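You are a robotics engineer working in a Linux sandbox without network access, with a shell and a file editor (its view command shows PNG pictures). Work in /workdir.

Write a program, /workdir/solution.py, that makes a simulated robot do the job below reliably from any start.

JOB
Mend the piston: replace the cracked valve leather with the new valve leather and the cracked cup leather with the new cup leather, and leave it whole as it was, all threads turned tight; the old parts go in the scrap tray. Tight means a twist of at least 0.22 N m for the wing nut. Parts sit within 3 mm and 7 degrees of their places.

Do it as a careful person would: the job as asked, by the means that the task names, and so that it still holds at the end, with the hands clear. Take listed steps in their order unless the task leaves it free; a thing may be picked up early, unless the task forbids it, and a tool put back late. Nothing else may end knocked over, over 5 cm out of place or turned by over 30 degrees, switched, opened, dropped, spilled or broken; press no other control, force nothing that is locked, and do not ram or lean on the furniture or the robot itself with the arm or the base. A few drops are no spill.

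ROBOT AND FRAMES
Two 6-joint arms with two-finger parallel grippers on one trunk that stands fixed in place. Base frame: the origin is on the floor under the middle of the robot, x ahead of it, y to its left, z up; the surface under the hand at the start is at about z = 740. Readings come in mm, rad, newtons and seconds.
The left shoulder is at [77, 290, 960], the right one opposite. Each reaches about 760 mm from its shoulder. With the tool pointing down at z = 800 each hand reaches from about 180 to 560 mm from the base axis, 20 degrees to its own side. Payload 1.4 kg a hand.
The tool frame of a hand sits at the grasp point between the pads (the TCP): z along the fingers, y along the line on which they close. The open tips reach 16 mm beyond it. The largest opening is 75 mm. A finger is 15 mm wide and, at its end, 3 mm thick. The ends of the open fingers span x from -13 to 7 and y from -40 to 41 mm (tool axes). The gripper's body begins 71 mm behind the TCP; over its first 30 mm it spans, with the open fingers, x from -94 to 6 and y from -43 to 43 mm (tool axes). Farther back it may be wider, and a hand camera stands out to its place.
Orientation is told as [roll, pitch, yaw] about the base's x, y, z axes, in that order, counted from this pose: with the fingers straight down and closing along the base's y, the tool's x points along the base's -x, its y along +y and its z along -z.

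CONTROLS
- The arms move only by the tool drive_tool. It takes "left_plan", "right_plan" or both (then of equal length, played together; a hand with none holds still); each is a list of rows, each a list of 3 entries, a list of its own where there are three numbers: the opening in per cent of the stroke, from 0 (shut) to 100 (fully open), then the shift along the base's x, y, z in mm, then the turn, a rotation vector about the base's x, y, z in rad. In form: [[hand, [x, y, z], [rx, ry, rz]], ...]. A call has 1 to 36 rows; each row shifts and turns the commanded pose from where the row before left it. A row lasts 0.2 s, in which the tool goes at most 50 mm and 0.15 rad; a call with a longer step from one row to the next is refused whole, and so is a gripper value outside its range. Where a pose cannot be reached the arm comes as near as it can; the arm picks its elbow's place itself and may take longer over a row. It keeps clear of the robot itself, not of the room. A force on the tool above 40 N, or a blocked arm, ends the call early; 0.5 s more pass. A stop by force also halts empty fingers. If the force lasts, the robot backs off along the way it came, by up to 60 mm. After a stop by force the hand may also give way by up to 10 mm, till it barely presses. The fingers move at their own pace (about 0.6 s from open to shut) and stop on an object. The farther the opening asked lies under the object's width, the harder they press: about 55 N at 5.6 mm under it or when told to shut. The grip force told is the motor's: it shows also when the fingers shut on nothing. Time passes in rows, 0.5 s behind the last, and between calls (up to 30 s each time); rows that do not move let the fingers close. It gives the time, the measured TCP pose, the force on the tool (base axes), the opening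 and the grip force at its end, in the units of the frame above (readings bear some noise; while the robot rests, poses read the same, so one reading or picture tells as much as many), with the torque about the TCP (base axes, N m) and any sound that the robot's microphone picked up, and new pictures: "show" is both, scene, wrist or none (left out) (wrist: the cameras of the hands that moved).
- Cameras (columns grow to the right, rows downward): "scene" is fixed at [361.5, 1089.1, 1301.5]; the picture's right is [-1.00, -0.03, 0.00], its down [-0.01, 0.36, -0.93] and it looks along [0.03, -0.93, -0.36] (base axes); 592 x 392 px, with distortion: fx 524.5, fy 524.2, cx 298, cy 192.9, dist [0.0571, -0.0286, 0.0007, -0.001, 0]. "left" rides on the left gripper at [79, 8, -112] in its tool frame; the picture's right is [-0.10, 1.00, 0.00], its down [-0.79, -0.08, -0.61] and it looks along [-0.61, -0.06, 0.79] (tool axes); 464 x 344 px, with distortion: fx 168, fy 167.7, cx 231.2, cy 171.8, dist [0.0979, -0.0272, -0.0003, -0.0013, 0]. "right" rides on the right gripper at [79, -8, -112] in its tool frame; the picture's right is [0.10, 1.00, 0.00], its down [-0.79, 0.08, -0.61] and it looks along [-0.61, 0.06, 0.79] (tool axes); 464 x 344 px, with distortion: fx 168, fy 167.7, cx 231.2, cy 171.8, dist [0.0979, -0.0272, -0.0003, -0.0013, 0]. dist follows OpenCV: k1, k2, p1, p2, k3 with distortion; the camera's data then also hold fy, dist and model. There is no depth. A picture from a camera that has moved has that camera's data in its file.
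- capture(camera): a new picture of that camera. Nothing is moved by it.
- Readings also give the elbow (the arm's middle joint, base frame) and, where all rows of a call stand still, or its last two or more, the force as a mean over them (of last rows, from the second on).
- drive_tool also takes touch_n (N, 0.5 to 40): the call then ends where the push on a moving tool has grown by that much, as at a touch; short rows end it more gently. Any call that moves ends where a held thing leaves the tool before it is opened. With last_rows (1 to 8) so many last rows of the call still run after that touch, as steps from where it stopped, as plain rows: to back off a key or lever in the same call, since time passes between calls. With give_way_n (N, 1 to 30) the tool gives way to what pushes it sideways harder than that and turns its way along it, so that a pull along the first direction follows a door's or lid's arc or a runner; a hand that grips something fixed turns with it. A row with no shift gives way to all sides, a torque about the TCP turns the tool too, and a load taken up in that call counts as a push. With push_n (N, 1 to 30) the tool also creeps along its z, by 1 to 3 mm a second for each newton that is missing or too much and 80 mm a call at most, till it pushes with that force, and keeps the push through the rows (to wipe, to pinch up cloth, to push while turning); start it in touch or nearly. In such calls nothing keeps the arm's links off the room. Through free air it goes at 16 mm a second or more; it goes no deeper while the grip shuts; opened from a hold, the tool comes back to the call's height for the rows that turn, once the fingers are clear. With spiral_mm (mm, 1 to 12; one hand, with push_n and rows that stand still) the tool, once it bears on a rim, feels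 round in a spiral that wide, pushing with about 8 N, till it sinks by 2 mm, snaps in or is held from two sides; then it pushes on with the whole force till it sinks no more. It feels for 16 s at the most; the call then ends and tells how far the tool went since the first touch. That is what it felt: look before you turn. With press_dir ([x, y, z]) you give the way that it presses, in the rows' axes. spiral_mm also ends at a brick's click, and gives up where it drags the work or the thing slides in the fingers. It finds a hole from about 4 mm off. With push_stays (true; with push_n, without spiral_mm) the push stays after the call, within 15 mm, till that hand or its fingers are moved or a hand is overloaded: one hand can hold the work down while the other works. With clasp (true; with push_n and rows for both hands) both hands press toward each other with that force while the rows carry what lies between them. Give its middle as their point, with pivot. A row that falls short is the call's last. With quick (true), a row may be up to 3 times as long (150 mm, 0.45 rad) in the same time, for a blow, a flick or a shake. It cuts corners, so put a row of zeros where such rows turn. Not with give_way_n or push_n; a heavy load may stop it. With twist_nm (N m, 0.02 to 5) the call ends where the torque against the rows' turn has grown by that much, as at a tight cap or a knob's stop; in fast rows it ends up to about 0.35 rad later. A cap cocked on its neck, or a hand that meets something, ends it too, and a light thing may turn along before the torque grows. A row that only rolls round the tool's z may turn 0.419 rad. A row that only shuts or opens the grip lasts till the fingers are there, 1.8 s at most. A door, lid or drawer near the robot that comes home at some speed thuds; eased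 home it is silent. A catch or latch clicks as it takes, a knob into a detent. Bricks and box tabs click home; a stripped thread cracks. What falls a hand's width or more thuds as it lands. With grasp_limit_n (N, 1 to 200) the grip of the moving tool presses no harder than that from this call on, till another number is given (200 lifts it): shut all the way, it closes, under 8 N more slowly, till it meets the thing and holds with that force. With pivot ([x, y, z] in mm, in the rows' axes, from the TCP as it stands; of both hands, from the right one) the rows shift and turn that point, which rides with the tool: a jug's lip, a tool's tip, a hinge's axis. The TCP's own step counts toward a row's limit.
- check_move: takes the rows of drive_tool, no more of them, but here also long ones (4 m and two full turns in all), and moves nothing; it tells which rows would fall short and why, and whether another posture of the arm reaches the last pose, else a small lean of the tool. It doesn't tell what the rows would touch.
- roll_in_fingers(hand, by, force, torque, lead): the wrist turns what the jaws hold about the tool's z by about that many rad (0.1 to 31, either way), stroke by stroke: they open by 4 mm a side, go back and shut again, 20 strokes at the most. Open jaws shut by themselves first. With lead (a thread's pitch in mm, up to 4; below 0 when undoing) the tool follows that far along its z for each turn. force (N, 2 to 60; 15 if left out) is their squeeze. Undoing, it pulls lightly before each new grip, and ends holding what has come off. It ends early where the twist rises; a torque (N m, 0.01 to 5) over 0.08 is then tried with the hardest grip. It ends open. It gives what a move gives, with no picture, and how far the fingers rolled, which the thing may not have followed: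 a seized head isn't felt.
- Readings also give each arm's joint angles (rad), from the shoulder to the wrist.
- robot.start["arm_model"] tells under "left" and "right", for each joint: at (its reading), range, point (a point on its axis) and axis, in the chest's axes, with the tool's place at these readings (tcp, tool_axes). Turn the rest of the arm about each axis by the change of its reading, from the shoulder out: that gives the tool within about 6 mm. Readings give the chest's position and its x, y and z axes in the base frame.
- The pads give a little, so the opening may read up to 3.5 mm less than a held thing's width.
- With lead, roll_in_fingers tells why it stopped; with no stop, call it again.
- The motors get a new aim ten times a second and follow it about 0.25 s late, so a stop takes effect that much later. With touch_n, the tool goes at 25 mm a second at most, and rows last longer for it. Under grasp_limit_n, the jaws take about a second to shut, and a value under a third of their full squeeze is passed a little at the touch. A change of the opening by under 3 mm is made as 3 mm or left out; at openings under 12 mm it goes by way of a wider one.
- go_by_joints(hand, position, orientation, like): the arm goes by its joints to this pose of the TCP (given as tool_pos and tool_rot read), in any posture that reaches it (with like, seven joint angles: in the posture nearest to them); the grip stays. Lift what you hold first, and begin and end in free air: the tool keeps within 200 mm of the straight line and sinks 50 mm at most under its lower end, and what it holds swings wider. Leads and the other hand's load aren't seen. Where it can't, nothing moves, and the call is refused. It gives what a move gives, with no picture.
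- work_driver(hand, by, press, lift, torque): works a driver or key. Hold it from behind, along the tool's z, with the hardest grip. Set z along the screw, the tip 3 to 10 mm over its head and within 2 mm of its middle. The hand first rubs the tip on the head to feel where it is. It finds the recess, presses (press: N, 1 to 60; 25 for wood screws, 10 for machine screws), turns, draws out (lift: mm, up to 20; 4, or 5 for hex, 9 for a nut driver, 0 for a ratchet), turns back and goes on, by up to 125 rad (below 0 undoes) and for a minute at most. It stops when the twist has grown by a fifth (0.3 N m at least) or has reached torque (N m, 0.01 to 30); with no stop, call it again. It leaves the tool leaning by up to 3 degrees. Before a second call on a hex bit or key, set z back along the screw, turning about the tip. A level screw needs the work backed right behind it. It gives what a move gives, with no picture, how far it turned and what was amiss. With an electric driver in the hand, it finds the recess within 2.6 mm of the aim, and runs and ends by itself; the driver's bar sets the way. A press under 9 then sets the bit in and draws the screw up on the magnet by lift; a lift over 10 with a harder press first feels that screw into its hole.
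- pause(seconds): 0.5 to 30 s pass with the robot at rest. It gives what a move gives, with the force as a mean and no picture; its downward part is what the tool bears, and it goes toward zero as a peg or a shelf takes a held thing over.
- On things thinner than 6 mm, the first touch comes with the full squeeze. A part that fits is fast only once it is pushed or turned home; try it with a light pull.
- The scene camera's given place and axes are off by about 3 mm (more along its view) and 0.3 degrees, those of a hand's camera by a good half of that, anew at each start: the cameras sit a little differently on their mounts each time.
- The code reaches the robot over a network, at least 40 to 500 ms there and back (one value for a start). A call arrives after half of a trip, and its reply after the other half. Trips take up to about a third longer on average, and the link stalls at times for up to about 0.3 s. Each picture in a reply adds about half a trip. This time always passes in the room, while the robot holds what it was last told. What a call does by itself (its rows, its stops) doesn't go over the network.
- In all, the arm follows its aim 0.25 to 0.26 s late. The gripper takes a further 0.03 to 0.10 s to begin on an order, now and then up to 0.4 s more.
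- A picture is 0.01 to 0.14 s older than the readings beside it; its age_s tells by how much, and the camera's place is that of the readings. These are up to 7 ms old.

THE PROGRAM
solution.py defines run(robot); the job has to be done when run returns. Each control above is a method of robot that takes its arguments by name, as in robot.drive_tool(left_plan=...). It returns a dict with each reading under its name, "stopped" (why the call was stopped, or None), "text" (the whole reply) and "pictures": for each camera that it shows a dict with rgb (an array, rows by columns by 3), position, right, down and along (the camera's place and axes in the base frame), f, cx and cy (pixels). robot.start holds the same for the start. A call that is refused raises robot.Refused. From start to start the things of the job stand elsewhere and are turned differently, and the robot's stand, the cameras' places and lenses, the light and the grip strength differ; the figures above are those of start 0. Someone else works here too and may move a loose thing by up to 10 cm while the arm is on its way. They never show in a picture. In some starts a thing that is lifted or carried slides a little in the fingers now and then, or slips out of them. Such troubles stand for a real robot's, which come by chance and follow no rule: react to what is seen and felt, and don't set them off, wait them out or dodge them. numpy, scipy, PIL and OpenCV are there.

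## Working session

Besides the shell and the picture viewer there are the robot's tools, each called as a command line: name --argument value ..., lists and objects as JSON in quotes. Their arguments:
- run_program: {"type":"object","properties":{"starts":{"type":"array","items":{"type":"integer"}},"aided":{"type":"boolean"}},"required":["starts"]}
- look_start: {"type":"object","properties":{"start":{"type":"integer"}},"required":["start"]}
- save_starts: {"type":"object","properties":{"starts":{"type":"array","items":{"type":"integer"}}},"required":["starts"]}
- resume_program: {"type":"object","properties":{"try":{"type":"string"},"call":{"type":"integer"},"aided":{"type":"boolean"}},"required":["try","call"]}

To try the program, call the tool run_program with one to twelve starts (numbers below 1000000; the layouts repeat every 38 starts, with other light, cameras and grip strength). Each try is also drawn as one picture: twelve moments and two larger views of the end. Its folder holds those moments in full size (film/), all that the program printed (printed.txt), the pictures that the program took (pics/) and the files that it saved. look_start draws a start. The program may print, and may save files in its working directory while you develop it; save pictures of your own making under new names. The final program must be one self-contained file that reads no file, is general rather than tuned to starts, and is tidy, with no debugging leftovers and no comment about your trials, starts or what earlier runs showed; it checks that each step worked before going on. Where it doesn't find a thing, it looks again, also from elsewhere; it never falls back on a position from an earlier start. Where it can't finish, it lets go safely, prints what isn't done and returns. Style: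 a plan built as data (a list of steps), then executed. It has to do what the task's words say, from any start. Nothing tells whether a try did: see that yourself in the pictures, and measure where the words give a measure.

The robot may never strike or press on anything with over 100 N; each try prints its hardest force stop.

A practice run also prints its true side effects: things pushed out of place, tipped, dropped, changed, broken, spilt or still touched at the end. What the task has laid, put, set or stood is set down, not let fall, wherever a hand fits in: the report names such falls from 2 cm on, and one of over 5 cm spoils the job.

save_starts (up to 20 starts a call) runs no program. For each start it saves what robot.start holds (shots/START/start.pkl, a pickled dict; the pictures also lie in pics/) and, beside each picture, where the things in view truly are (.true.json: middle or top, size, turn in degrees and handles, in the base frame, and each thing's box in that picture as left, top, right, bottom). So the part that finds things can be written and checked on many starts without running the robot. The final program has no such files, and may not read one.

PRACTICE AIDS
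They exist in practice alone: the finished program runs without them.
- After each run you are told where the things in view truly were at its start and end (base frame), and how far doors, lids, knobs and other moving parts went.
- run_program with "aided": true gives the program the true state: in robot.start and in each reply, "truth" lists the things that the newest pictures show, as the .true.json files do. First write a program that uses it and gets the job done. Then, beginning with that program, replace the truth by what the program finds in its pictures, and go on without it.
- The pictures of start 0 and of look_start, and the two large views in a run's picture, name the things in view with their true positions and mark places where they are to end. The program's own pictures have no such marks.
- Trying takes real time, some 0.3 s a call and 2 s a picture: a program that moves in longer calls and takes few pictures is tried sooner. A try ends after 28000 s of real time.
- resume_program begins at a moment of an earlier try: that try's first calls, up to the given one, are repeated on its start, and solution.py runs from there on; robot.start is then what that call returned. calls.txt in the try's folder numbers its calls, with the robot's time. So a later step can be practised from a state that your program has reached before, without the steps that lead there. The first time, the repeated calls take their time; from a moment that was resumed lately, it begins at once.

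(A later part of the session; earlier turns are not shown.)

```bash
cd /workdir; wc -l src/*.py dev/*.py; cat src/a_*.py src/b_*.py
```

```text
   145 src/a_geometry.py
   279 src/b_edges.py
   183 src/c_things.py
   196 src/d_scene.py
   220 src/e_arm.py
   163 src/f_plan.py
   363 src/g_job.py
    58 dev/bundle.py
    24 dev/ex1.py
    49 dev/ex2.py
    74 dev/ex3.py
    21 dev/ex4.py
    94 dev/ex5.py
    29 dev/ex6.py
    22 dev/ex_base.py
    31 dev/ex_head.py
    36 dev/kin.py
    50 dev/log.py
    43 dev/spy.py
     5 dev/sub.py
    25 dev/vis0.py
    91 dev/vis1.py
  2201 total
"""Mends the pump piston: takes it apart, scraps the cracked leathers and builds it up with the new ones.

The arms' readings are millimetres and degrees off, so the hand cameras locate the hands: outlines of known
things are fitted to the edges in each picture, and a Kalman filter learns each arm's error from these fits.
Lengths are in mm, angles in rad, forces in N.
"""
from dataclasses import dataclass
from functools import cache

import cv2
import numpy as np
from scipy.spatial.transform import Rotation


class Trouble(Exception):
    """A step cannot be finished."""


# ---------------------------------------------------------------- geometry

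UP = np.array([0., 0., 1.])
FINGERS_DOWN = np.diag([-1., 1., -1.])
YAWS = np.arange(24) * np.pi / 12
norm = np.linalg.norm


def unit(v):
    return v / (norm(v, axis=-1, keepdims=True) + 1e-12)


def turn(vector):
    return Rotation.from_rotvec(vector).as_matrix()


def turn_vector(matrix):
    return Rotation.from_matrix(matrix).as_rotvec()


def wrap(angle, period=2 * np.pi):
    return (angle + period / 2) % period - period / 2


def grip_axes(yaw, pitch):
    """Tool axes with the fingers closing level and pointing down, their tips swung by pitch towards yaw."""
    return turn(yaw * UP) @ turn([0, -pitch, 0]) @ FINGERS_DOWN


class Pose:
    """A place p and axes R. pose @ other chains poses, pose(points) moves points, pose + v shifts it."""

    def __init__(self, p, R=None):
        self.p = np.array(p, float)
        self.R = np.eye(3) if R is None else R

    def __call__(self, points):
        return np.asarray(points, float) @ self.R.T + self.p

    def __matmul__(self, other):
        return Pose(self(other.p), self.R @ other.R)

    def __add__(self, shift):
        return Pose(self.p + shift, self.R)

    def inverse(self):
        return Pose(-self.p @ self.R, self.R.T)

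    def nudged(self, twist):
        return Pose(self.p + twist[:3], turn(twist[3:]) @ self.R)

    def twist_to(self, other):
        return np.r_[other.p - self.p, turn_vector(other.R @ self.R.T)]

    def swung(self, pivot, vector):
        """This pose turned by a rotation vector about a point."""
        rotation = turn(vector)
        return Pose(pivot + rotation @ (self.p - pivot), rotation @ self.R)

    @property
    def yaw(self):
        return np.arctan2(-self.R[0, 1], self.R[1, 1])

    @property
    def tilt(self):
        return np.arccos(np.clip(self.R[2, 2], -1, 1))


class Kinematics:
    """Forward and inverse kinematics of one arm, from robot.start["arm_model"]."""
    JOINTS = [0, 1, 3, 4, 5, 6]

    def __init__(self, model, chest):
        self.at = np.array(model["at"])[self.JOINTS]
        self.low, self.high = np.array(model["range"])[self.JOINTS].T
        self.points = np.array(model["point"])[self.JOINTS] + chest
        self.axes = unit(np.array(model["axis"])[self.JOINTS])
        self.skews = np.array([np.cross(np.eye(3), axis) for axis in self.axes])
        self.tool = Pose(np.array(model["tcp"]) + chest, turn(turn_vector(np.array(model["tool_axes"]).T)))
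        wrist = self.points[5] + self.axes[5] * ((self.points[4] - self.points[5]) @ self.axes[5])
        self.wrist = self.tool.inverse()(wrist)
        self.lengths = norm(np.diff([*self.points[1:4], wrist], axis=0), axis=1)
        self.rest = self.posture(self.tool)[0]
        self.senses = np.sign(self.posture(self.forward(self.at + .01)[0])[0] - self.rest)

    def forward(self, angles):
        """The tool's pose and Jacobian."""
        link, axes, points = Pose([0, 0, 0]), [], []
        for angle, point, axis, skew in zip(angles - self.at, self.points, self.axes, self.skews):
            axes.append(link.R @ axis)
            points.append(link(point))
            rotation = np.eye(3) + np.sin(angle) * skew + (1 - np.cos(angle)) * skew @ skew
            link = link @ Pose(point - rotation @ point, rotation)
        tool = link @ self.tool
        return tool, np.c_[np.cross(axes, tool.p - np.array(points)), axes].T

    def posture(self, pose):
        """Joint angles, but for their zeros and senses, and by how much the arm could stretch farther."""
        wrist = pose(self.wrist)
        bearing = self.bearing(wrist)
        nod, lean, roll = Rotation.from_matrix(turn(-bearing * UP) @ pose.R @ FINGERS_DOWN).as_euler("YXZ")
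        upper, fore, hand = self.lengths
        out = norm((wrist - self.points[0])[:2]) - norm((self.points[1] - self.points[0])[:2]) + hand * np.sin(nod)
        up = wrist[2] - self.points[1, 2] + hand * np.cos(nod)
        elbow = np.arccos(np.clip((out ** 2 + up ** 2 - upper ** 2 - fore ** 2) / (2 * upper * fore), -1, 1))
        shoulder = np.arctan2(out, up) - np.arctan2(fore * np.sin(elbow), upper + fore * np.cos(elbow))
        angles = np.array([bearing, shoulder, elbow, nod - shoulder - elbow, lean, roll])
        return angles, upper + fore - np.hypot(out, up)

    def inverse(self, pose):
        """The joint angles for a pose, and roughly how many mm are left to the limits of reach."""
        angles, stretch = self.posture(pose)
        angles = self.at + self.senses * wrap(angles - self.rest)
        return angles, min(stretch, 200 * np.minimum(angles - self.low, self.high - angles).min())

    def nearest(self, pose):
        """Joint angles well inside their ranges that come near to a pose."""
        angles = self.inverse(pose)[0]
        angles[2] = max(angles[2], self.at[2] - self.rest[2] + .25)
        return np.clip(angles, self.low + .03, self.high - .03)

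    def bearing(self, point):
        """The direction in which the arm reaches out to a point."""
        x, y = point[:2] - self.points[0, :2]
        return np.arctan2(y, x)


# ---------------------------------------------------------------- edges in pictures

# How a thing differs from what lies beside it: weights on log brightness, log red/green and log green/blue.
GREEN, RED, RUDDY = (-.15, -1., -.2), (0., .6, -.4), (-.3, 1.5, 0.)
STEEL, PALE, BRASS = (.5, .3, 0.), (.3, -1.5, .5), (0., .3, .5)
TAN, GREY, DARK = (.15, -.4, .9), (-.1, -.3, -.6), (-.5, 0., -.3)
SHADED, ANY = (-.5, 0., 0.), (0., 0., 0.)
# The share of an outline that lies on edges where a known thing is still there, and where a thing is newly found.
SEEN, SURE = .3, .45


class Edges:
    """Samples of an outline: point, tangent, outward direction and contrast; a view adds where they show."""

    def __init__(self, **columns):
        self.__dict__.update(columns)

    @classmethod
    def along(cls, points, tangents, outward, contrast):
        columns = np.broadcast_arrays(*(np.asarray(c, float) for c in (points, tangents, outward, contrast)))
        return cls(**dict(zip(("point", "tangent", "outward", "contrast"), columns)))

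    @classmethod
    def join(cls, pieces):
        return cls(**{name: np.concatenate([vars(piece)[name] for piece in pieces]) for name in vars(pieces[0])})

    def __getitem__(self, which):
        return Edges(**{name: column[which] for name, column in vars(self).items()})

    def __len__(self):
        return len(self.point)


def ring(radius, z, contrast, count=32, centre=(0, 0)):
    angles = np.arange(count) * 2 * np.pi / count
    outward = np.c_[np.cos(angles), np.sin(angles), np.zeros(count)]
    return Edges.along(np.r_[centre, z] + radius * outward, np.cross(UP, outward), outward, contrast)


def frame(half_x, half_y, z, contrast, corner=4, count=20):
    sides = []
    for outward in np.array([(1, 0, 0), (0, 1, 0), (-1, 0, 0), (0, -1, 0)]):
        tangent = np.cross(UP, outward)
        distance, half = (half_x, half_y) if outward[0] else (half_y, half_x)
        points = z * UP + distance * outward + np.linspace(corner - half, half - corner, count)[:, None] * tangent
        sides.append(Edges.along(points, tangent, outward, contrast))
    return Edges.join(sides)


def facing(edges, eye):
    return ((eye - edges.point) * edges.outward).sum(1) > 0


def silhouette(foot, top, eye):
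    """The outline of an upright solid: the foot of the walls that face the eye, the top of the others."""
    return Edges.join([foot[facing(foot, eye)], top[~facing(top, eye)]])


def turned(*profile):
    """The corners of a solid of revolution, given by (radius, z) pairs."""
    return np.concatenate([ring(radius, z, ANY, 36).point for radius, z in profile])


def hull_outline(solids, eye, contrast):
    """The outline of joined convex solids, each given by its corners."""
    sight = unit(solids[0].mean(0) - eye)
    screen = np.linalg.svd(sight[None])[2][1:].T
    pieces = []
    for corners in solids:
        rays = corners - eye
        hull = cv2.convexHull(np.float32(rays @ screen / (rays @ sight)[:, None]), returnPoints=False)[:, 0]
        loop = corners[np.r_[hull, hull[0]]]
        steps = np.diff(loop, axis=0)
        lengths = np.r_[0, np.cumsum(norm(steps @ screen, axis=1))]
        stations = np.arange(1.5, lengths[-1], 3.)
        points = np.stack([np.interp(stations, lengths, column) for column in loop.T], -1)
        tangents = unit(steps[np.searchsorted(lengths, stations) - 1])
        outward = unit(np.cross(tangents, points - eye))
        outward *= np.sign(outward[0] @ (points[0] - corners.mean(0)))
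        pieces.append(Edges.along(points, tangents, outward, contrast))
    edges = Edges.join(pieces)
    return edges[np.all([((edges.point - eye) @ piece.outward.T).max(1) > -.1 for piece in pieces], 0)]


def behind_drums(points, eye, drums):
    """Which points are hidden from the eye by upright cylinders (x, y, radius, foot, top)."""
    x, y, radius, foot, top = np.reshape(drums, (-1, 5)).T[..., None]
    rays = eye - points
    first, last = np.sort(np.clip((np.array([foot, top]) - points[:, 2]) / (rays[:, 2] + 1e-9), 0, 1), 0)
    offset, heading = points[:, 0] - x + 1j * (points[:, 1] - y), rays[:, 0] + 1j * rays[:, 1] + 1e-9
    nearest = np.clip(-(offset / heading).real, first, last)
    return ((abs(offset + nearest * heading) < radius) & (last > 0)).any(0)


def tones(rgb):
    red, green, blue = np.moveaxis(np.log(rgb + 8), -1, 0)
    return np.stack([(red + green) / 2, red - green, green - blue], -1)


def finger_outline(opening):
    """The fingers' edges as the hand camera sees them, in the tool frame."""
    back_z, front_z = np.arange(14., -40, -4), np.arange(10., -33, -6)
    thickness = np.interp(-back_z, [-14, -10, 14, 18, 38], [1.8, 2.6, 5.5, 6.55, 13.3])
    pad = np.interp(-front_z, [-10, 2, 32], [-.45, -.7, .15])
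    pieces = []
    for side in (-1, 1):
        back = np.c_[7 + .065 * (16 - back_z), side * (opening / 2 + thickness), back_z]
        front = np.c_[-3 - .75 * (16 - front_z), side * (opening / 2 + pad), front_z]
        pieces += [Edges.along(back, unit(np.gradient(back, axis=0)), (0, side, 0), DARK),
                   Edges.along(front, unit(np.gradient(front, axis=0)), (0, -side, 0), DARK),
                   Edges.along([(5.7, side * (opening / 2 + 1.3), 16)] * 3, (0, 1, 0), (1, 0, 0), DARK)]
    return Edges.join(pieces)


class View:
    """A hand camera's picture. eye is the camera's pose, as well as it is known."""
    FINGER_HULL = np.array([(7, 0, 16), (7, 2, 16), (-3, 0, 16), (12, 20, -48), (12, 28, -64), (-60, 0, -60)])

    def __init__(self, picture, mount, opening):
        self.rgb = np.asarray(picture["rgb"], np.float32)
        self.focal = np.array([picture["f"], picture.get("fy", picture["f"])])
        self.centre = np.array([picture["cx"], picture["cy"]])
        self.distortion = picture.get("dist", np.zeros(5))
        self.eye = mount
        self.agreements = {}
        hand = np.zeros(self.rgb.shape[:2], np.uint8)
        solids = [(self.FINGER_HULL + (0, opening / 2, 0)) * (1, side, 1) for side in (-1, 1)]
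        solids.append([(12, y, z) for y in (-66, 66) for z in (-60, -120)])
        for solid in solids:
            cv2.fillConvexPoly(hand, cv2.convexHull(self.project(solid).round().astype(np.int32)), 1)
        hand[[0, -1]] = hand[:, [0, -1]] = 1
        self.room = cv2.distanceTransform(1 - hand, cv2.DIST_L2, 3)

    def project(self, points):
        x, y, depth = np.moveaxis((np.asarray(points) - self.eye.p) @ self.eye.R, -1, 0)
        x, y = x / np.maximum(depth, 1e-3), y / np.maximum(depth, 1e-3)
        k1, k2, p1, p2, k3 = self.distortion
        r2 = np.minimum(x * x + y * y, 3.5)
        gain = 1 + r2 * (k1 + r2 * (k2 + r2 * k3)) + np.clip(2 * (p1 * y + p2 * x), -.1, .1)
        return np.stack([x * gain + p2 * r2, y * gain + p1 * r2], -1) * self.focal + self.centre

    @staticmethod
    def sample(image, pixels):
        pixels = np.clip(pixels, -9, 9999).astype(np.float32)
        return cv2.remap(image, pixels[..., 0], pixels[..., 1], cv2.INTER_LINEAR, borderMode=cv2.BORDER_REPLICATE)

    def place(self, edges, pose, margin=3.):
        """The samples of a thing at this pose that lie in the picture, clear of the hand, with pixels and normals."""
        edges = edges[:]
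        edges.pixel = self.project(pose(edges.point))
        tangent = unit(self.project(pose(edges.point + .1 * edges.tangent)) - edges.pixel)
        outward = self.project(pose(edges.point + .1 * edges.outward)) - edges.pixel
        edges.normal = tangent[:, ::-1] * (-1, 1)
        edges.normal[(edges.normal * outward).sum(1) < 0] *= -1
        return edges[self.sample(self.room, edges.pixel[None])[0] >= margin] if len(edges) else edges

    def scan(self, edges, reach):
        """Along each sample's normal in half pixels: offsets, strength of an edge of its kind there, colours."""
        offsets = np.arange(-reach - 3, reach + 3.1, .5)
        line = edges.pixel[:, None] + offsets[:, None] * edges.normal[:, None]
        aside = (edges.normal[:, ::-1] * (-1, 1))[:, None]
        colours = sum(self.sample(self.rgb, line + k * aside) for k in (-1, 0, 1)) / 3
        tone = tones(colours)
        steps = tone[:, 3:-9] - tone[:, 9:-3]
        strength = np.where(edges.contrast.any(1)[:, None], (steps * edges.contrast[:, None]).sum(-1),
                            norm(steps * (.6, 1.5, 1.), axis=-1))
        against_green = steps[..., 1] * np.clip(-6 * tone[:, 9:-3, 1] - .3, 0, 1)
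        return offsets[6:-6], np.maximum(strength, .7 * against_green), colours

    def match(self, edges, reach):
        """Notes for each placed sample the edge found within reach, and how clear it is (0 to 1)."""
        offsets, strength, colours = self.scan(edges, reach)
        rows = np.arange(len(edges))
        best = (strength * np.exp(-.5 * (offsets / reach) ** 2)).argmax(1)
        near = colours[rows[:, None], best[:, None] + np.arange(13)]
        level = (near * (near[:, 1:4].mean(1) - near[:, 9:12].mean(1))[:, None]).sum(-1)
        slope = level[:, :-3] - level[:, 3:]
        peak = slope[:, 1:-1].argmax(1) + 1
        before, at, after = (slope[rows, peak + k] for k in (-1, 0, 1))
        fine = peak - 4.5 + np.clip(.5 * (before - after) / (before - 2 * at + after - 1e-6), -1, 1)
        edges.found = edges.pixel + (offsets[best] + fine / 2)[:, None] * edges.normal
        edges.clarity = np.clip((strength[rows, best] - .03) / .12, 0, 1)
        return edges

    def misfit(self, edges, pose):
        """The matched samples' distances from their edges in pixels, and how a twist of the thing changes them."""
        points = pose(edges.point)
        probes = points + .01 * np.r_[np.zeros((1, 3)), np.eye(3)][:, None]
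        distance = ((self.project(probes) - edges.found) * edges.normal).sum(-1)
        slope = (distance[1:] - distance[0]).T / .01
        return distance[0], np.c_[slope, np.cross(points - pose.p, slope)]

    def agreement(self, edges, pose):
        """The share of the matched samples that lie on a clear edge."""
        return float(np.mean(edges.clarity * np.exp(-.5 * (self.misfit(edges, pose)[0] / .8) ** 2)))

    def best_swing(self, edges, span):
        """The turn of the camera, of up to span pixels, that lays the placed samples on edges best."""
        offsets, strength, _ = self.scan(edges, 2 * span)
        x, y = ((edges.pixel - self.centre) / self.focal).T
        flow = np.array([[x * y, 1 + y * y], [-1 - x * x, -x * y], [y, -x]])
        steps = np.linspace(-span, span, 2 * int(min(span, 14)) + 1)
        swings = np.stack(np.meshgrid(steps, steps, np.linspace(-span, span, 9)), -1).reshape(-1, 3)
        index = (swings @ (flow * edges.normal.T).sum(1) - offsets[0]) * 2
        index = np.clip(index.round().astype(int), 0, len(offsets) - 1)
        score = np.clip(strength, 0, .25)[np.arange(len(edges)), index].mean(1)
        return self.eye.R @ swings[(score - .004 * norm(swings, axis=1) / span).argmax()] / self.focal[0]

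    def candidates(self, outline, yaws, blur, count):
        """Poses on the table at which a flat outline lies on edges of its kind, the likeliest first."""
        cell = max(blur / 2, 1.5)
        xs, ys = np.arange(*WORK_AREA[0], cell), np.arange(*WORK_AREA[1], cell)
        grid = np.stack(np.broadcast_arrays(xs[:, None], ys, TABLE + outline.point[0, 2]), -1)
        pixels = self.project(grid)
        tone = (tones(self.sample(self.rgb, pixels)) @ outline.contrast[0]).astype(np.float32)
        seen = self.sample(self.room, pixels) > 3
        slopes = [cv2.GaussianBlur(slope * seen, (0, 0), blur / cell) for slope in np.gradient(tone)]
        scale = np.hypot(*slopes) + .05 * cell / blur
        half = int(norm(outline.point[:, :2], axis=1).max() / cell) + 1
        scores = []
        for yaw in yaws:
            cells = (outline.point @ turn(yaw * UP).T / cell).round().astype(int) + half
            kernel = np.zeros((2 * half + 1, 2 * half + 1, 3), np.float32)
            np.add.at(kernel, (cells[:, 0], cells[:, 1]), -outline.outward @ turn(yaw * UP).T)
            scores.append(sum(cv2.filter2D(slopes[k] / scale, -1, kernel[..., k], borderType=cv2.BORDER_CONSTANT)
                              for k in (0, 1)))
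        score, which = np.max(scores, 0), np.argmax(scores, 0)
        poses = []
        for _ in range(count):
            i, j = np.unravel_index(score.argmax(), score.shape)
            poses.append(Pose([xs[i], ys[j], TABLE], turn(yaws[which[i, j]] * UP)))
            cv2.circle(score, (int(j), int(i)), int(15 / cell), -1e9, -1)
        return poses


@dataclass
class Fit:
    """A fitted pose, and for each picture that shows it the agreement and the number of samples."""
    pose: Pose
    shown: dict

    @property
    def count(self):
        return sum(count for _, count in self.shown.values())

    @property
    def agreement(self):
        return sum(agreement * count for agreement, count in self.shown.values()) / max(self.count, 40)

    @property
    def evidence(self):
        """How many more samples lie on edges than would by chance."""
        return (self.agreement - SEEN) * max(self.count, 40)


def fit_outline(views, outline, guess, leeway, reaches=(6, 4, 2.5, 2), margin=3.):
    """Finds the pose near the guess at which outline(pose, eye) fits the pictures best.

    leeway tells how far the guess may be off: three shifts and three turns.
    """
    pose, stiffness = guess, np.diag(1. / np.square(leeway))
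    for reach in reaches:
        seen = {view: view.place(outline(pose, view.eye.p), pose, margin) for view in views}
        seen = {view: view.match(edges, reach) for view, edges in seen.items() if len(edges) >= 10}
        if not seen:
            break
        clarity = np.concatenate([edges.clarity for edges in seen.values()])
        for tolerance in (.5, .25):
            distance, jacobian = map(np.concatenate, zip(*(view.misfit(edges, pose) for view, edges in seen.items())))
            weighted = jacobian.T * 4 * clarity / (1 + (distance / (tolerance * reach)) ** 2)
            pose = pose.nudged(-np.linalg.solve(weighted @ jacobian + stiffness,
                                                weighted @ distance + stiffness @ guess.twist_to(pose)))
    return Fit(pose, {view: (view.agreement(edges, pose), len(edges)) for view, edges in seen.items()})


def best(fits, count=None):
    """The fit with the most evidence, or a list of so many."""
    ranked = sorted(fits, key=lambda fit: -fit.evidence)
    return ranked[:count] if count else next(iter(ranked), Fit(None, {}))
```

```bash
cd /workdir; cat src/c_*.py src/d_*.py
```

```text
# ---------------------------------------------------------------- the things of the job

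TABLE = 740.
WORK_AREA = (170., 760.), (-480., 520.)
ROD_TOP, THREAD_PITCH = 74., 1.5
PEGS = [(x, y) for x in (-42, 42) for y in (-85, 0, 85)]


class Thing:
    """Something on the table. Its pose is that of the middle of its underside; sure tells whether it holds.

    Its bulk is made of DRUMS (x, y, radius, foot, top) and SLABS (x, y, half length, half width, top).
    """
    DRUMS = SLABS = ()
    pose = None
    sure = False

    def cylinders(self):
        """Its round pieces in the base frame: (x, y, radius, foot, top)."""
        return [(*self.pose([x, y, 0])[:2], radius, TABLE + foot, TABLE + top) for x, y, radius, foot, top in self.DRUMS]

    def blocks(self):
        """Its bulk seen from above, in the base frame: (x, y, top, yaw, half length, half width, radius)."""
        return ([(x, y, top, 0, 0, 0, radius) for x, y, radius, _, top in self.cylinders()]
                + [(*self.pose([x, y, top]), self.pose.yaw, *halves, 0) for x, y, *halves, top in self.SLABS])


class Stand(Thing):
    name, plan_view, blur = "piston's stand", frame(36, 50, 4, GREEN), 7.
    FOOT, TOP = frame(35.8, 49.8, .6, GREEN), frame(35.8, 49.8, 4, GREEN)
    DRUMS, SLABS = [(0, 0, 23, 0, 24), (0, 0, 15, 24, 29), (0, 0, 5, 30, ROD_TOP)], [(0, 0, 36, 50, 5)]
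    SCREWS = [ring(4.3, 5.6, STEEL, 10, (x, y)) for x in (-26, 26) for y in (-40, 40)]

    def outline(self, eye):
        edges = Edges.join([silhouette(self.FOOT, self.TOP, eye)] + self.SCREWS)
        return edges[~behind_drums(edges.point, eye, [(0, 0, 22, 8, 30), (0, 0, 30, 36, 60)])]


class Tray(Thing):
    name, plan_view, blur = "scrap tray", frame(66, 88, 14, RED, 14), 9.
    FOOT, TOP = frame(58.8, 84.2, 3, RED, 14), frame(58.8, 84.2, 28, RED, 14)
    FLOOR = 4.
    SLABS = [(0, 0, 60, 85, FLOOR), (56.5, 0, 3.5, 85, 28), (-56.5, 0, 3.5, 85, 28),
             (0, 81.5, 60, 3.5, 28), (0, -81.5, 60, 3.5, 28)]

    def outline(self, eye):
        return silhouette(self.FOOT, self.TOP, eye)

    def holds(self, part):
        return bool(np.all(abs(self.pose.inverse()(part.middle)) < (45, 70, 26)))


class Board(Thing):
    name, plan_view, blur = "peg board", frame(84, 126, 6, RUDDY), 5.
    FOOT, TOP = frame(82, 125, 1, RUDDY, count=28), frame(82, 125, 10, RUDDY, count=28)
    DRUMS, SLABS = [(x, y, *size) for x, y in PEGS for size in ((13, 10, 30), (4, 31, 38))], [(0, 0, 82, 125, 10)]
    PEG_ENDS = [Edges.join([ring(13, z, PALE, 14, peg) for peg in PEGS]) for z in (10, 30)]

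    def outline(self, eye):
        edges = silhouette(self.FOOT, self.TOP, eye)
        edges = edges[~behind_drums(edges.point, eye, np.add(self.DRUMS, (0, 0, 3, 0, 0)))]
        return Edges.join([edges, silhouette(*self.PEG_ENDS, eye)])


def attitudes(tilts, yaws):
    return [turn(yaw * UP) @ turn([tilt, 0, 0]) for tilt in tilts for yaw in yaws]


@dataclass
class Grip:
    """Where the fingers take a part: its width there, that place's height on it, and how far they reach below."""
    width: float
    height: float
    depth: float


class Part(Thing):
    """A round part of the piston, with layer parts under it. Its hole begins bore above its underside.

    Put on the rod, its underside comes to rest at loose_level; in its final place it is at level.
    """
    bore = home_yaw = 0.
    UPRIGHT, TUMBLED = attitudes([0], [0]), attitudes([np.pi], [0]) + attitudes((.6, np.pi / 2), YAWS[::2])
    SIDED, STABLE_TILTS = True, (0, np.pi / 2, np.pi)

    def __init__(self, name, contrast):
        self.name, self.contrast = name, contrast
        self.corners = np.concatenate(self.SOLIDS)
        self.radius, self.height = norm(self.corners[:, :2], axis=1).max(), self.corners[:, 2].max()
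        self.plan_view = ring(self.radius, self.height / 2, contrast)

    @property
    def middle(self):
        return self.pose(self.height / 2 * UP)

    def resting(self, place, axes):
        """Its pose with these axes when it rests on a level surface, its middle over the place."""
        middle = axes[:, 2] * (self.height / 2, self.height / 2, 0)
        return Pose(place - middle - (self.corners @ axes[2]).min() * UP, axes)

    def settled(self, pose, terrain):
        """The poses near this one in which it rests on a level surface by itself."""
        hinge, middle = unit(np.cross(UP, pose.R[:, 2])), pose(self.height / 2 * UP)
        floor = np.median(terrain.height(middle + ring(9, 0, ANY, 9).point, 0))
        return [self.resting(np.r_[middle[:2], floor], turn(hinge * (tilt - pose.tilt)) @ pose.R)
                for tilt in self.STABLE_TILTS if abs(tilt - pose.tilt) < .3]

    def outline(self, eye):
        marks = self.TOP_MARKS if eye[2] > self.height else self.UNDER_MARKS
        return Edges.join([hull_outline(self.SOLIDS, eye, self.contrast)] + marks)

    def cylinders(self):
        heights = self.pose(self.corners)[:, 2]
        return [(*self.middle[:2], self.radius, heights.min(), heights.max())]

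    def grips(self):
        """The ways to take it as it lies: a grip and the hand's yaw."""
        lean = np.arctan2(self.pose.R[1, 2], self.pose.R[0, 2]) if np.sin(self.pose.tilt) > .3 else 0
        return [(self.GRIP, lean + yaw) for yaw in YAWS]


class ValveLeather(Part):
    layer, level, loose_level, squeeze = 0, 30., 30., 25.
    TUMBLED, SIDED, STABLE_TILTS = attitudes([.7], YAWS[::2]), False, [0]
    SOLIDS = [turned((24, 0), (24, 4))]
    TOP_MARKS, UNDER_MARKS = [ring(5.4, 4, ANY, 10)], [ring(5.4, 0, ANY, 10)]
    GRIP = Grip(48, 2, 6)


class CupLeather(Part):
    layer, level, loose_level, squeeze, bore = 2, 41.5, 41.5, 14., 10.5
    SOLIDS = [turned((28.5, 0), (28.5, 11.5), (27.6, 13.6), (25.5, 14.5))]
    TOP_MARKS, UNDER_MARKS = [ring(5.4, 14.5, ANY, 14)], [ring(5.4, 10.5, ANY, 10), ring(24.8, 0, ANY, 16)]
    GRIP = Grip(57, 8, 6)


class Seat(Part):
    layer, level, loose_level, squeeze = 1, 34., 34., 40.
    SOLIDS = [turned((24.5, .3), (24.5, 16), (23, 18))]
    TOP_MARKS = [ring(21, 18, SHADED, 30), ring(8.5, 18, STEEL, 14), ring(5.3, 18, SHADED, 10)]
    UNDER_MARKS = [ring(5.3, 0, SHADED, 14)]
    GRIP = Grip(49, 8, 6)


class WingNut(Part):
    layer, level, loose_level, squeeze = 3, 56., 65., 200.
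    UPRIGHT, TUMBLED = attitudes([0], YAWS[:12]), attitudes((.9, 2.29), YAWS)
    STABLE_TILTS = 0, 2.29
    WING = np.array([(x, y, z) for x, z in ((8, 3), (19.6, 6.5), (24, 15), (22, 24), (17.7, 22.6), (8, 14))
                     for y in (-2.3, 2.3)])
    SOLIDS = [turned((21.1, 0), (21.1, 3)), turned((8.9, 3), (8.9, 12.7)), WING, WING * (-1, 1, 1)]
    TOP_MARKS, UNDER_MARKS = [ring(8.9, 12.7, ANY, 14), ring(5.5, 12.7, SHADED, 12)], [ring(5.5, 0, SHADED, 14)]
    GRIP, HUB = Grip(42, 1.5, 5), Grip(17.5, 11.5, 5)

    def outline(self, eye):
        wings = hull_outline(self.SOLIDS[2:], eye, ANY)
        return Edges.join([super().outline(eye), wings[(abs(wings.point[:, 0]) > 10) & (eye[2] > self.height)]])

    def grips(self):
        if self.pose.tilt > .9:
            return super().grips()
        wings = np.arctan2(self.pose.R[1, 0], self.pose.R[0, 0])
        return [(self.HUB, wings), (self.HUB, wings + np.pi)]


class Terrain:
    """The heights of things on the table."""

    def __init__(self, things):
        self.blocks = np.array([(0, 0, TABLE, 0, 0, 0, 1e4)] + [block for thing in things for block in thing.blocks()])
        self.screens = np.reshape([drum for thing in things for drum in thing.cylinders()], (-1, 5)) + (0, 0, 1.5, 0, -.5)

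    def height(self, points, margin):
        """The top of the highest thing within margin of each point."""
        x, y, top, yaw, half_length, half_width, radius = self.blocks.T
        offset = (points[..., :1] - x + 1j * (points[..., 1:2] - y)) * np.exp(-1j * yaw)
        gap = np.hypot(np.maximum(abs(offset.real) - half_length, 0), np.maximum(abs(offset.imag) - half_width, 0))
        return np.where(gap <= radius + margin, top, 0).max(-1)

    def headroom(self, points, margin):
        return (points[..., 2] - self.height(points, margin)).min()


# ---------------------------------------------------------------- where the hands and things are

class Scene:
    """The things' poses, with a Kalman filter over both arms' errors and the places of stand, tray and board.

    An arm's error is made of joint offsets, a turn and a shift of the tool, a shift of the arm's foot, and a
    passing twist (play and sag) that fades as the arm moves on.
    """
    ARM_DOUBT = np.r_[[.008] * 6, [.06] * 3, [1.5] * 3, [2., 2., 5.], [1.2] * 3, [.005] * 3]
    ARM = {"left": np.arange(21), "right": np.arange(21, 42)}
    UNKNOWN_PLACE = np.array([60., 60., .3])
    SNUG, LOOSE = [4., 4., .2, .003, .003, .15], [4., 4., 4., .2, .2, .2]
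    THREADED = [.1, .1, .5, .005, .005, .15]

    def __init__(self, parts):
        self.parts = parts
        self.on_rod = {}
        self.in_hand = None
        self.stand, self.tray, self.board = self.landmarks = Stand(), Tray(), Board()
        self.slot = {mark: 42 + 3 * k + np.arange(3) for k, mark in enumerate(self.landmarks)}
        self.state = np.zeros(51)
        self.cov = np.diag(np.r_[self.ARM_DOUBT, self.ARM_DOUBT, np.tile(self.UNKNOWN_PLACE, 3)] ** 2)

    @staticmethod
    def error_model(arm, angles):
        tool, jacobian = arm.kinematics.forward(angles)
        zero = np.zeros((3, 3))
        return np.c_[jacobian, np.r_[zero, tool.R], np.r_[tool.R, zero], np.eye(6)[:, :3], np.eye(6)]

    def error(self, arm, angles):
        """The twist from the tool's read pose to its true one."""
        return self.error_model(arm, angles) @ self.state[self.ARM[arm.side]]

    def fade(self, arm, travel):
        """Forgets the passing part of an arm's error after its joints have moved by so much."""
        passing, kept = self.ARM[arm.side][-6:], .95 * np.exp(-travel / .5)
        self.state[passing] *= kept
        self.cov[passing] *= kept
        self.cov[:, passing] *= kept
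        self.cov[passing, passing] += (1 - kept ** 2) * self.ARM_DOUBT[-6:] ** 2

    def put(self, mark, pose):
        """Starts a landmark anew at a rough pose."""
        slot = self.slot[mark]
        self.state[slot] = np.r_[pose.p[:2], pose.yaw]
        self.cov[slot] = self.cov[:, slot] = 0
        self.cov[slot, slot] = self.UNKNOWN_PLACE ** 2
        mark.pose = Pose([*pose.p[:2], TABLE], turn(pose.yaw * UP))

    def mount(self, part, level, yaw=0.):
        """Notes that a part is on the rod."""
        self.on_rod[part] = Pose(level * UP, turn(yaw * UP))
        part.pose, part.sure = self.stand.pose and self.stand.pose @ self.on_rod[part], True

    def others(self, *things):
        return [thing for thing in (*self.landmarks, *self.parts) if thing.pose and thing not in things]

    def terrain(self, without=None):
        return Terrain(self.others(without, self.in_hand))

    def outline(self, thing):
        """A function of a thing's pose and an eye's place that gives its edges, less those that others hide."""
        screens = Terrain([] if thing is self.in_hand else self.others(thing)).screens

        def visible(pose, eye):
            edges = thing.outline(pose.inverse()(eye))
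            return edges[~behind_drums(pose(edges.point), eye, screens)]

        return visible

    def locate(self, arm, view):
        """Learns from the landmarks in a picture just taken; sets view.eye and notes which of them are there."""
        own, model = self.ARM[arm.side], self.error_model(arm, arm.angles)
        marks = [mark for mark in self.landmarks if mark.pose]

        def adopt(state):
            view.eye = arm.reading.nudged(model @ state[own]) @ arm.mount
            for mark in self.landmarks:
                x, y, yaw = state[self.slot[mark]]
                mark.pose = mark.pose and Pose([x, y, TABLE], turn(yaw * UP))
            for part, place in self.on_rod.items():
                part.pose = self.stand.pose and self.stand.pose @ place
            if self.in_hand:
                self.in_hand.pose = view.eye @ arm.mount.inverse() @ arm.hold

        def placed():
            samples = {mark: view.place(self.outline(mark)(mark.pose, view.eye.p), mark.pose) for mark in marks}
            return {mark: edges for mark, edges in samples.items() if len(edges) >= 12}

        for mark in (self.tray, self.board):
            self.cov[self.slot[mark], self.slot[mark]] += np.square([.3, .3, .002])
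        prior = np.linalg.inv(self.cov)
        while True:
            state, information = self.state.copy(), prior
            adopt(state)
            seen = placed()
            if not seen:
                return
            doubt = np.sqrt(np.diag(model @ self.cov[np.ix_(own, own)] @ model.T)[3:].max())
            swing = view.best_swing(Edges.join(list(seen.values())), round(min(5 + 400 * doubt, 28)))
            view.eye = view.eye.nudged(np.r_[0, 0, 0, swing])
            for reach in (6, 4, 3, 2) if doubt > .02 else (4, 2.5, 2):
                seen = {mark: view.match(edges, reach) for mark, edges in placed().items()}
                for tolerance in (1., .4, .2):
                    adopt(state)
                    tool = (view.eye @ arm.mount.inverse()).p
                    information, pull = prior.copy(), prior @ (state - self.state)
                    for mark, edges in seen.items():
                        distance, slope = view.misfit(edges, mark.pose)
                        jacobian = np.zeros((len(edges), len(state)))
                        jacobian[:, self.slot[mark]] = slope[:, [0, 1, 5]]
                        slope[:, 3:] += np.cross(mark.pose.p - tool, slope[:, :3])
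                        jacobian[:, own] = -slope @ model
                        stray = ((edges.pixel - edges.found) * edges.normal).sum(1) if tolerance == 1 else distance
                        weights = (4 if mark is self.stand else 1) / (1 + (stray / (tolerance * reach)) ** 2)
                        weighted = jacobian.T * weights * edges.clarity
                        information += weighted @ jacobian
                        pull += weighted @ distance
                    state = state - np.linalg.solve(information, pull)
                adopt(state)
            agreements = {mark: view.agreement(edges, mark.pose) for mark, edges in seen.items()}
            view.agreements.update(agreements)
            worst = min(seen, key=agreements.get, default=None)
            if worst is None or agreements[worst] >= SEEN:
                self.state, self.cov = state, np.linalg.inv(information)
                for mark, edges in seen.items():
                    mark.sure |= agreements[mark] > SURE and len(edges) > 35
                return
            marks.remove(worst)
            worst.sure &= len(seen[worst]) < 25

    def discover(self, mark, view):
        """Searches the whole picture for a landmark; tells whether it was found."""
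        fit = best(fit_outline([view], self.outline(mark), guess, [20, 20, 20, .06, .06, .2], (9, 6, 4, 3, 2))
                   for yaws in np.radians(np.arange(-87, 90, 6)).reshape(5, -1)
                   for guess in view.candidates(mark.plan_view, yaws, mark.blur, 2))
        if fit.agreement > SURE:
            self.put(mark, fit.pose)
        return fit.agreement > SURE

    def review(self, view):
        """Checks the loose parts that the picture should show, and notes the exact places of the near ones."""
        for part in self.parts:
            if part.sure and part not in (*self.on_rod, self.in_hand) and unit(view.eye.p - part.pose.p)[2] > .25:
                fit = fit_outline([view], self.outline(part), part.pose, self.SNUG)
                if fit.count >= 40 and norm(view.eye.p - part.pose.p) < 230:
                    view.agreements[part] = fit.agreement
                    part.sure = fit.agreement > SEEN
                    part.pose = fit.pose if part.sure else part.pose

    def fit_on_rod(self, part, views, level, attitudes):
        return best(fit_outline(views, self.outline(part), self.stand.pose @ Pose(level * UP, axes), self.THREADED)
                    for axes in attitudes)

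    def seek(self, part, views):
        """Searches pictures taken from several sides for a part, lying in any way or sitting on the rod."""
        outline, terrain = self.outline(part), self.terrain(part)
        taken = [other.middle for other in self.others(part, *self.landmarks) if other.sure]

        def guesses(view, middle, attitudes):
            ray = middle - view.eye.p
            for axes in attitudes:
                rise = part.resting(np.zeros(3), axes)(part.height / 2 * UP)
                for floor in TABLE + np.array([0., 4., 10., 30.]):
                    place = middle + ray * (floor + rise[2] - middle[2]) / ray[2] - rise
                    leaning = 12 * (.1 < abs(axes[2, 2]) < .99)
                    if terrain.height(place, 0) - 2 - leaning < floor < terrain.height(place, 6) + 2:
                        yield fit_outline([view], outline, part.resting(place, axes), self.SNUG, (6, 3))

        def settled(fit):
            loose = fit_outline(views, outline, fit.pose, self.LOOSE, (7, 5, 3, 2))
            fits = [fit_outline(views, outline, pose, self.SNUG, (3, 2)) for pose in part.settled(loose.pose, terrain)]
            return next((fit for fit in best(fits, 1) if fit.agreement > loose.agreement - .07), loose)

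        def winner(fits):
            return best(fit for fit in fits if all(norm(fit.pose(part.height / 2 * UP) - at) > 12 for at in taken))

        sightings = [(view, pose.p + part.height / 2 * UP) for view in views
                     for pose in view.candidates(part.plan_view, [0.], 5., 4)]
        fits = [settled(fit) for sighting in sightings for fit in best(guesses(*sighting, part.UPRIGHT), 2)]
        if winner(fits).agreement < .6 or winner(fits).pose.tilt > .1:
            fits += [settled(fit) for sighting in sightings for fit in best(guesses(*sighting, part.TUMBLED), 3)]
        fit = winner(fits)
        if fit.pose and part.SIDED:
            fit = best([fit, settled(Fit(fit.pose @ Pose(part.height * UP, turn([np.pi, 0, 0])), {}))])
        if self.stand.pose and len(self.on_rod) == part.layer:
            threaded = self.fit_on_rod(part, views, part.loose_level, part.UPRIGHT)
            if threaded.agreement > max(fit.agreement - .2, .35):
                self.mount(part, threaded.pose.p[2] - TABLE, threaded.pose.yaw - self.stand.pose.yaw)
                return threaded
        witnesses = [view for view, (agreement, count) in fit.shown.items() if agreement > SEEN and count >= 30]
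        if fit.agreement > SURE and witnesses:
            part.pose = fit.pose
            part.sure = len(witnesses) > 1 and min(norm(view.eye.p - fit.pose.p) for view in witnesses) < 280
        return fit
```

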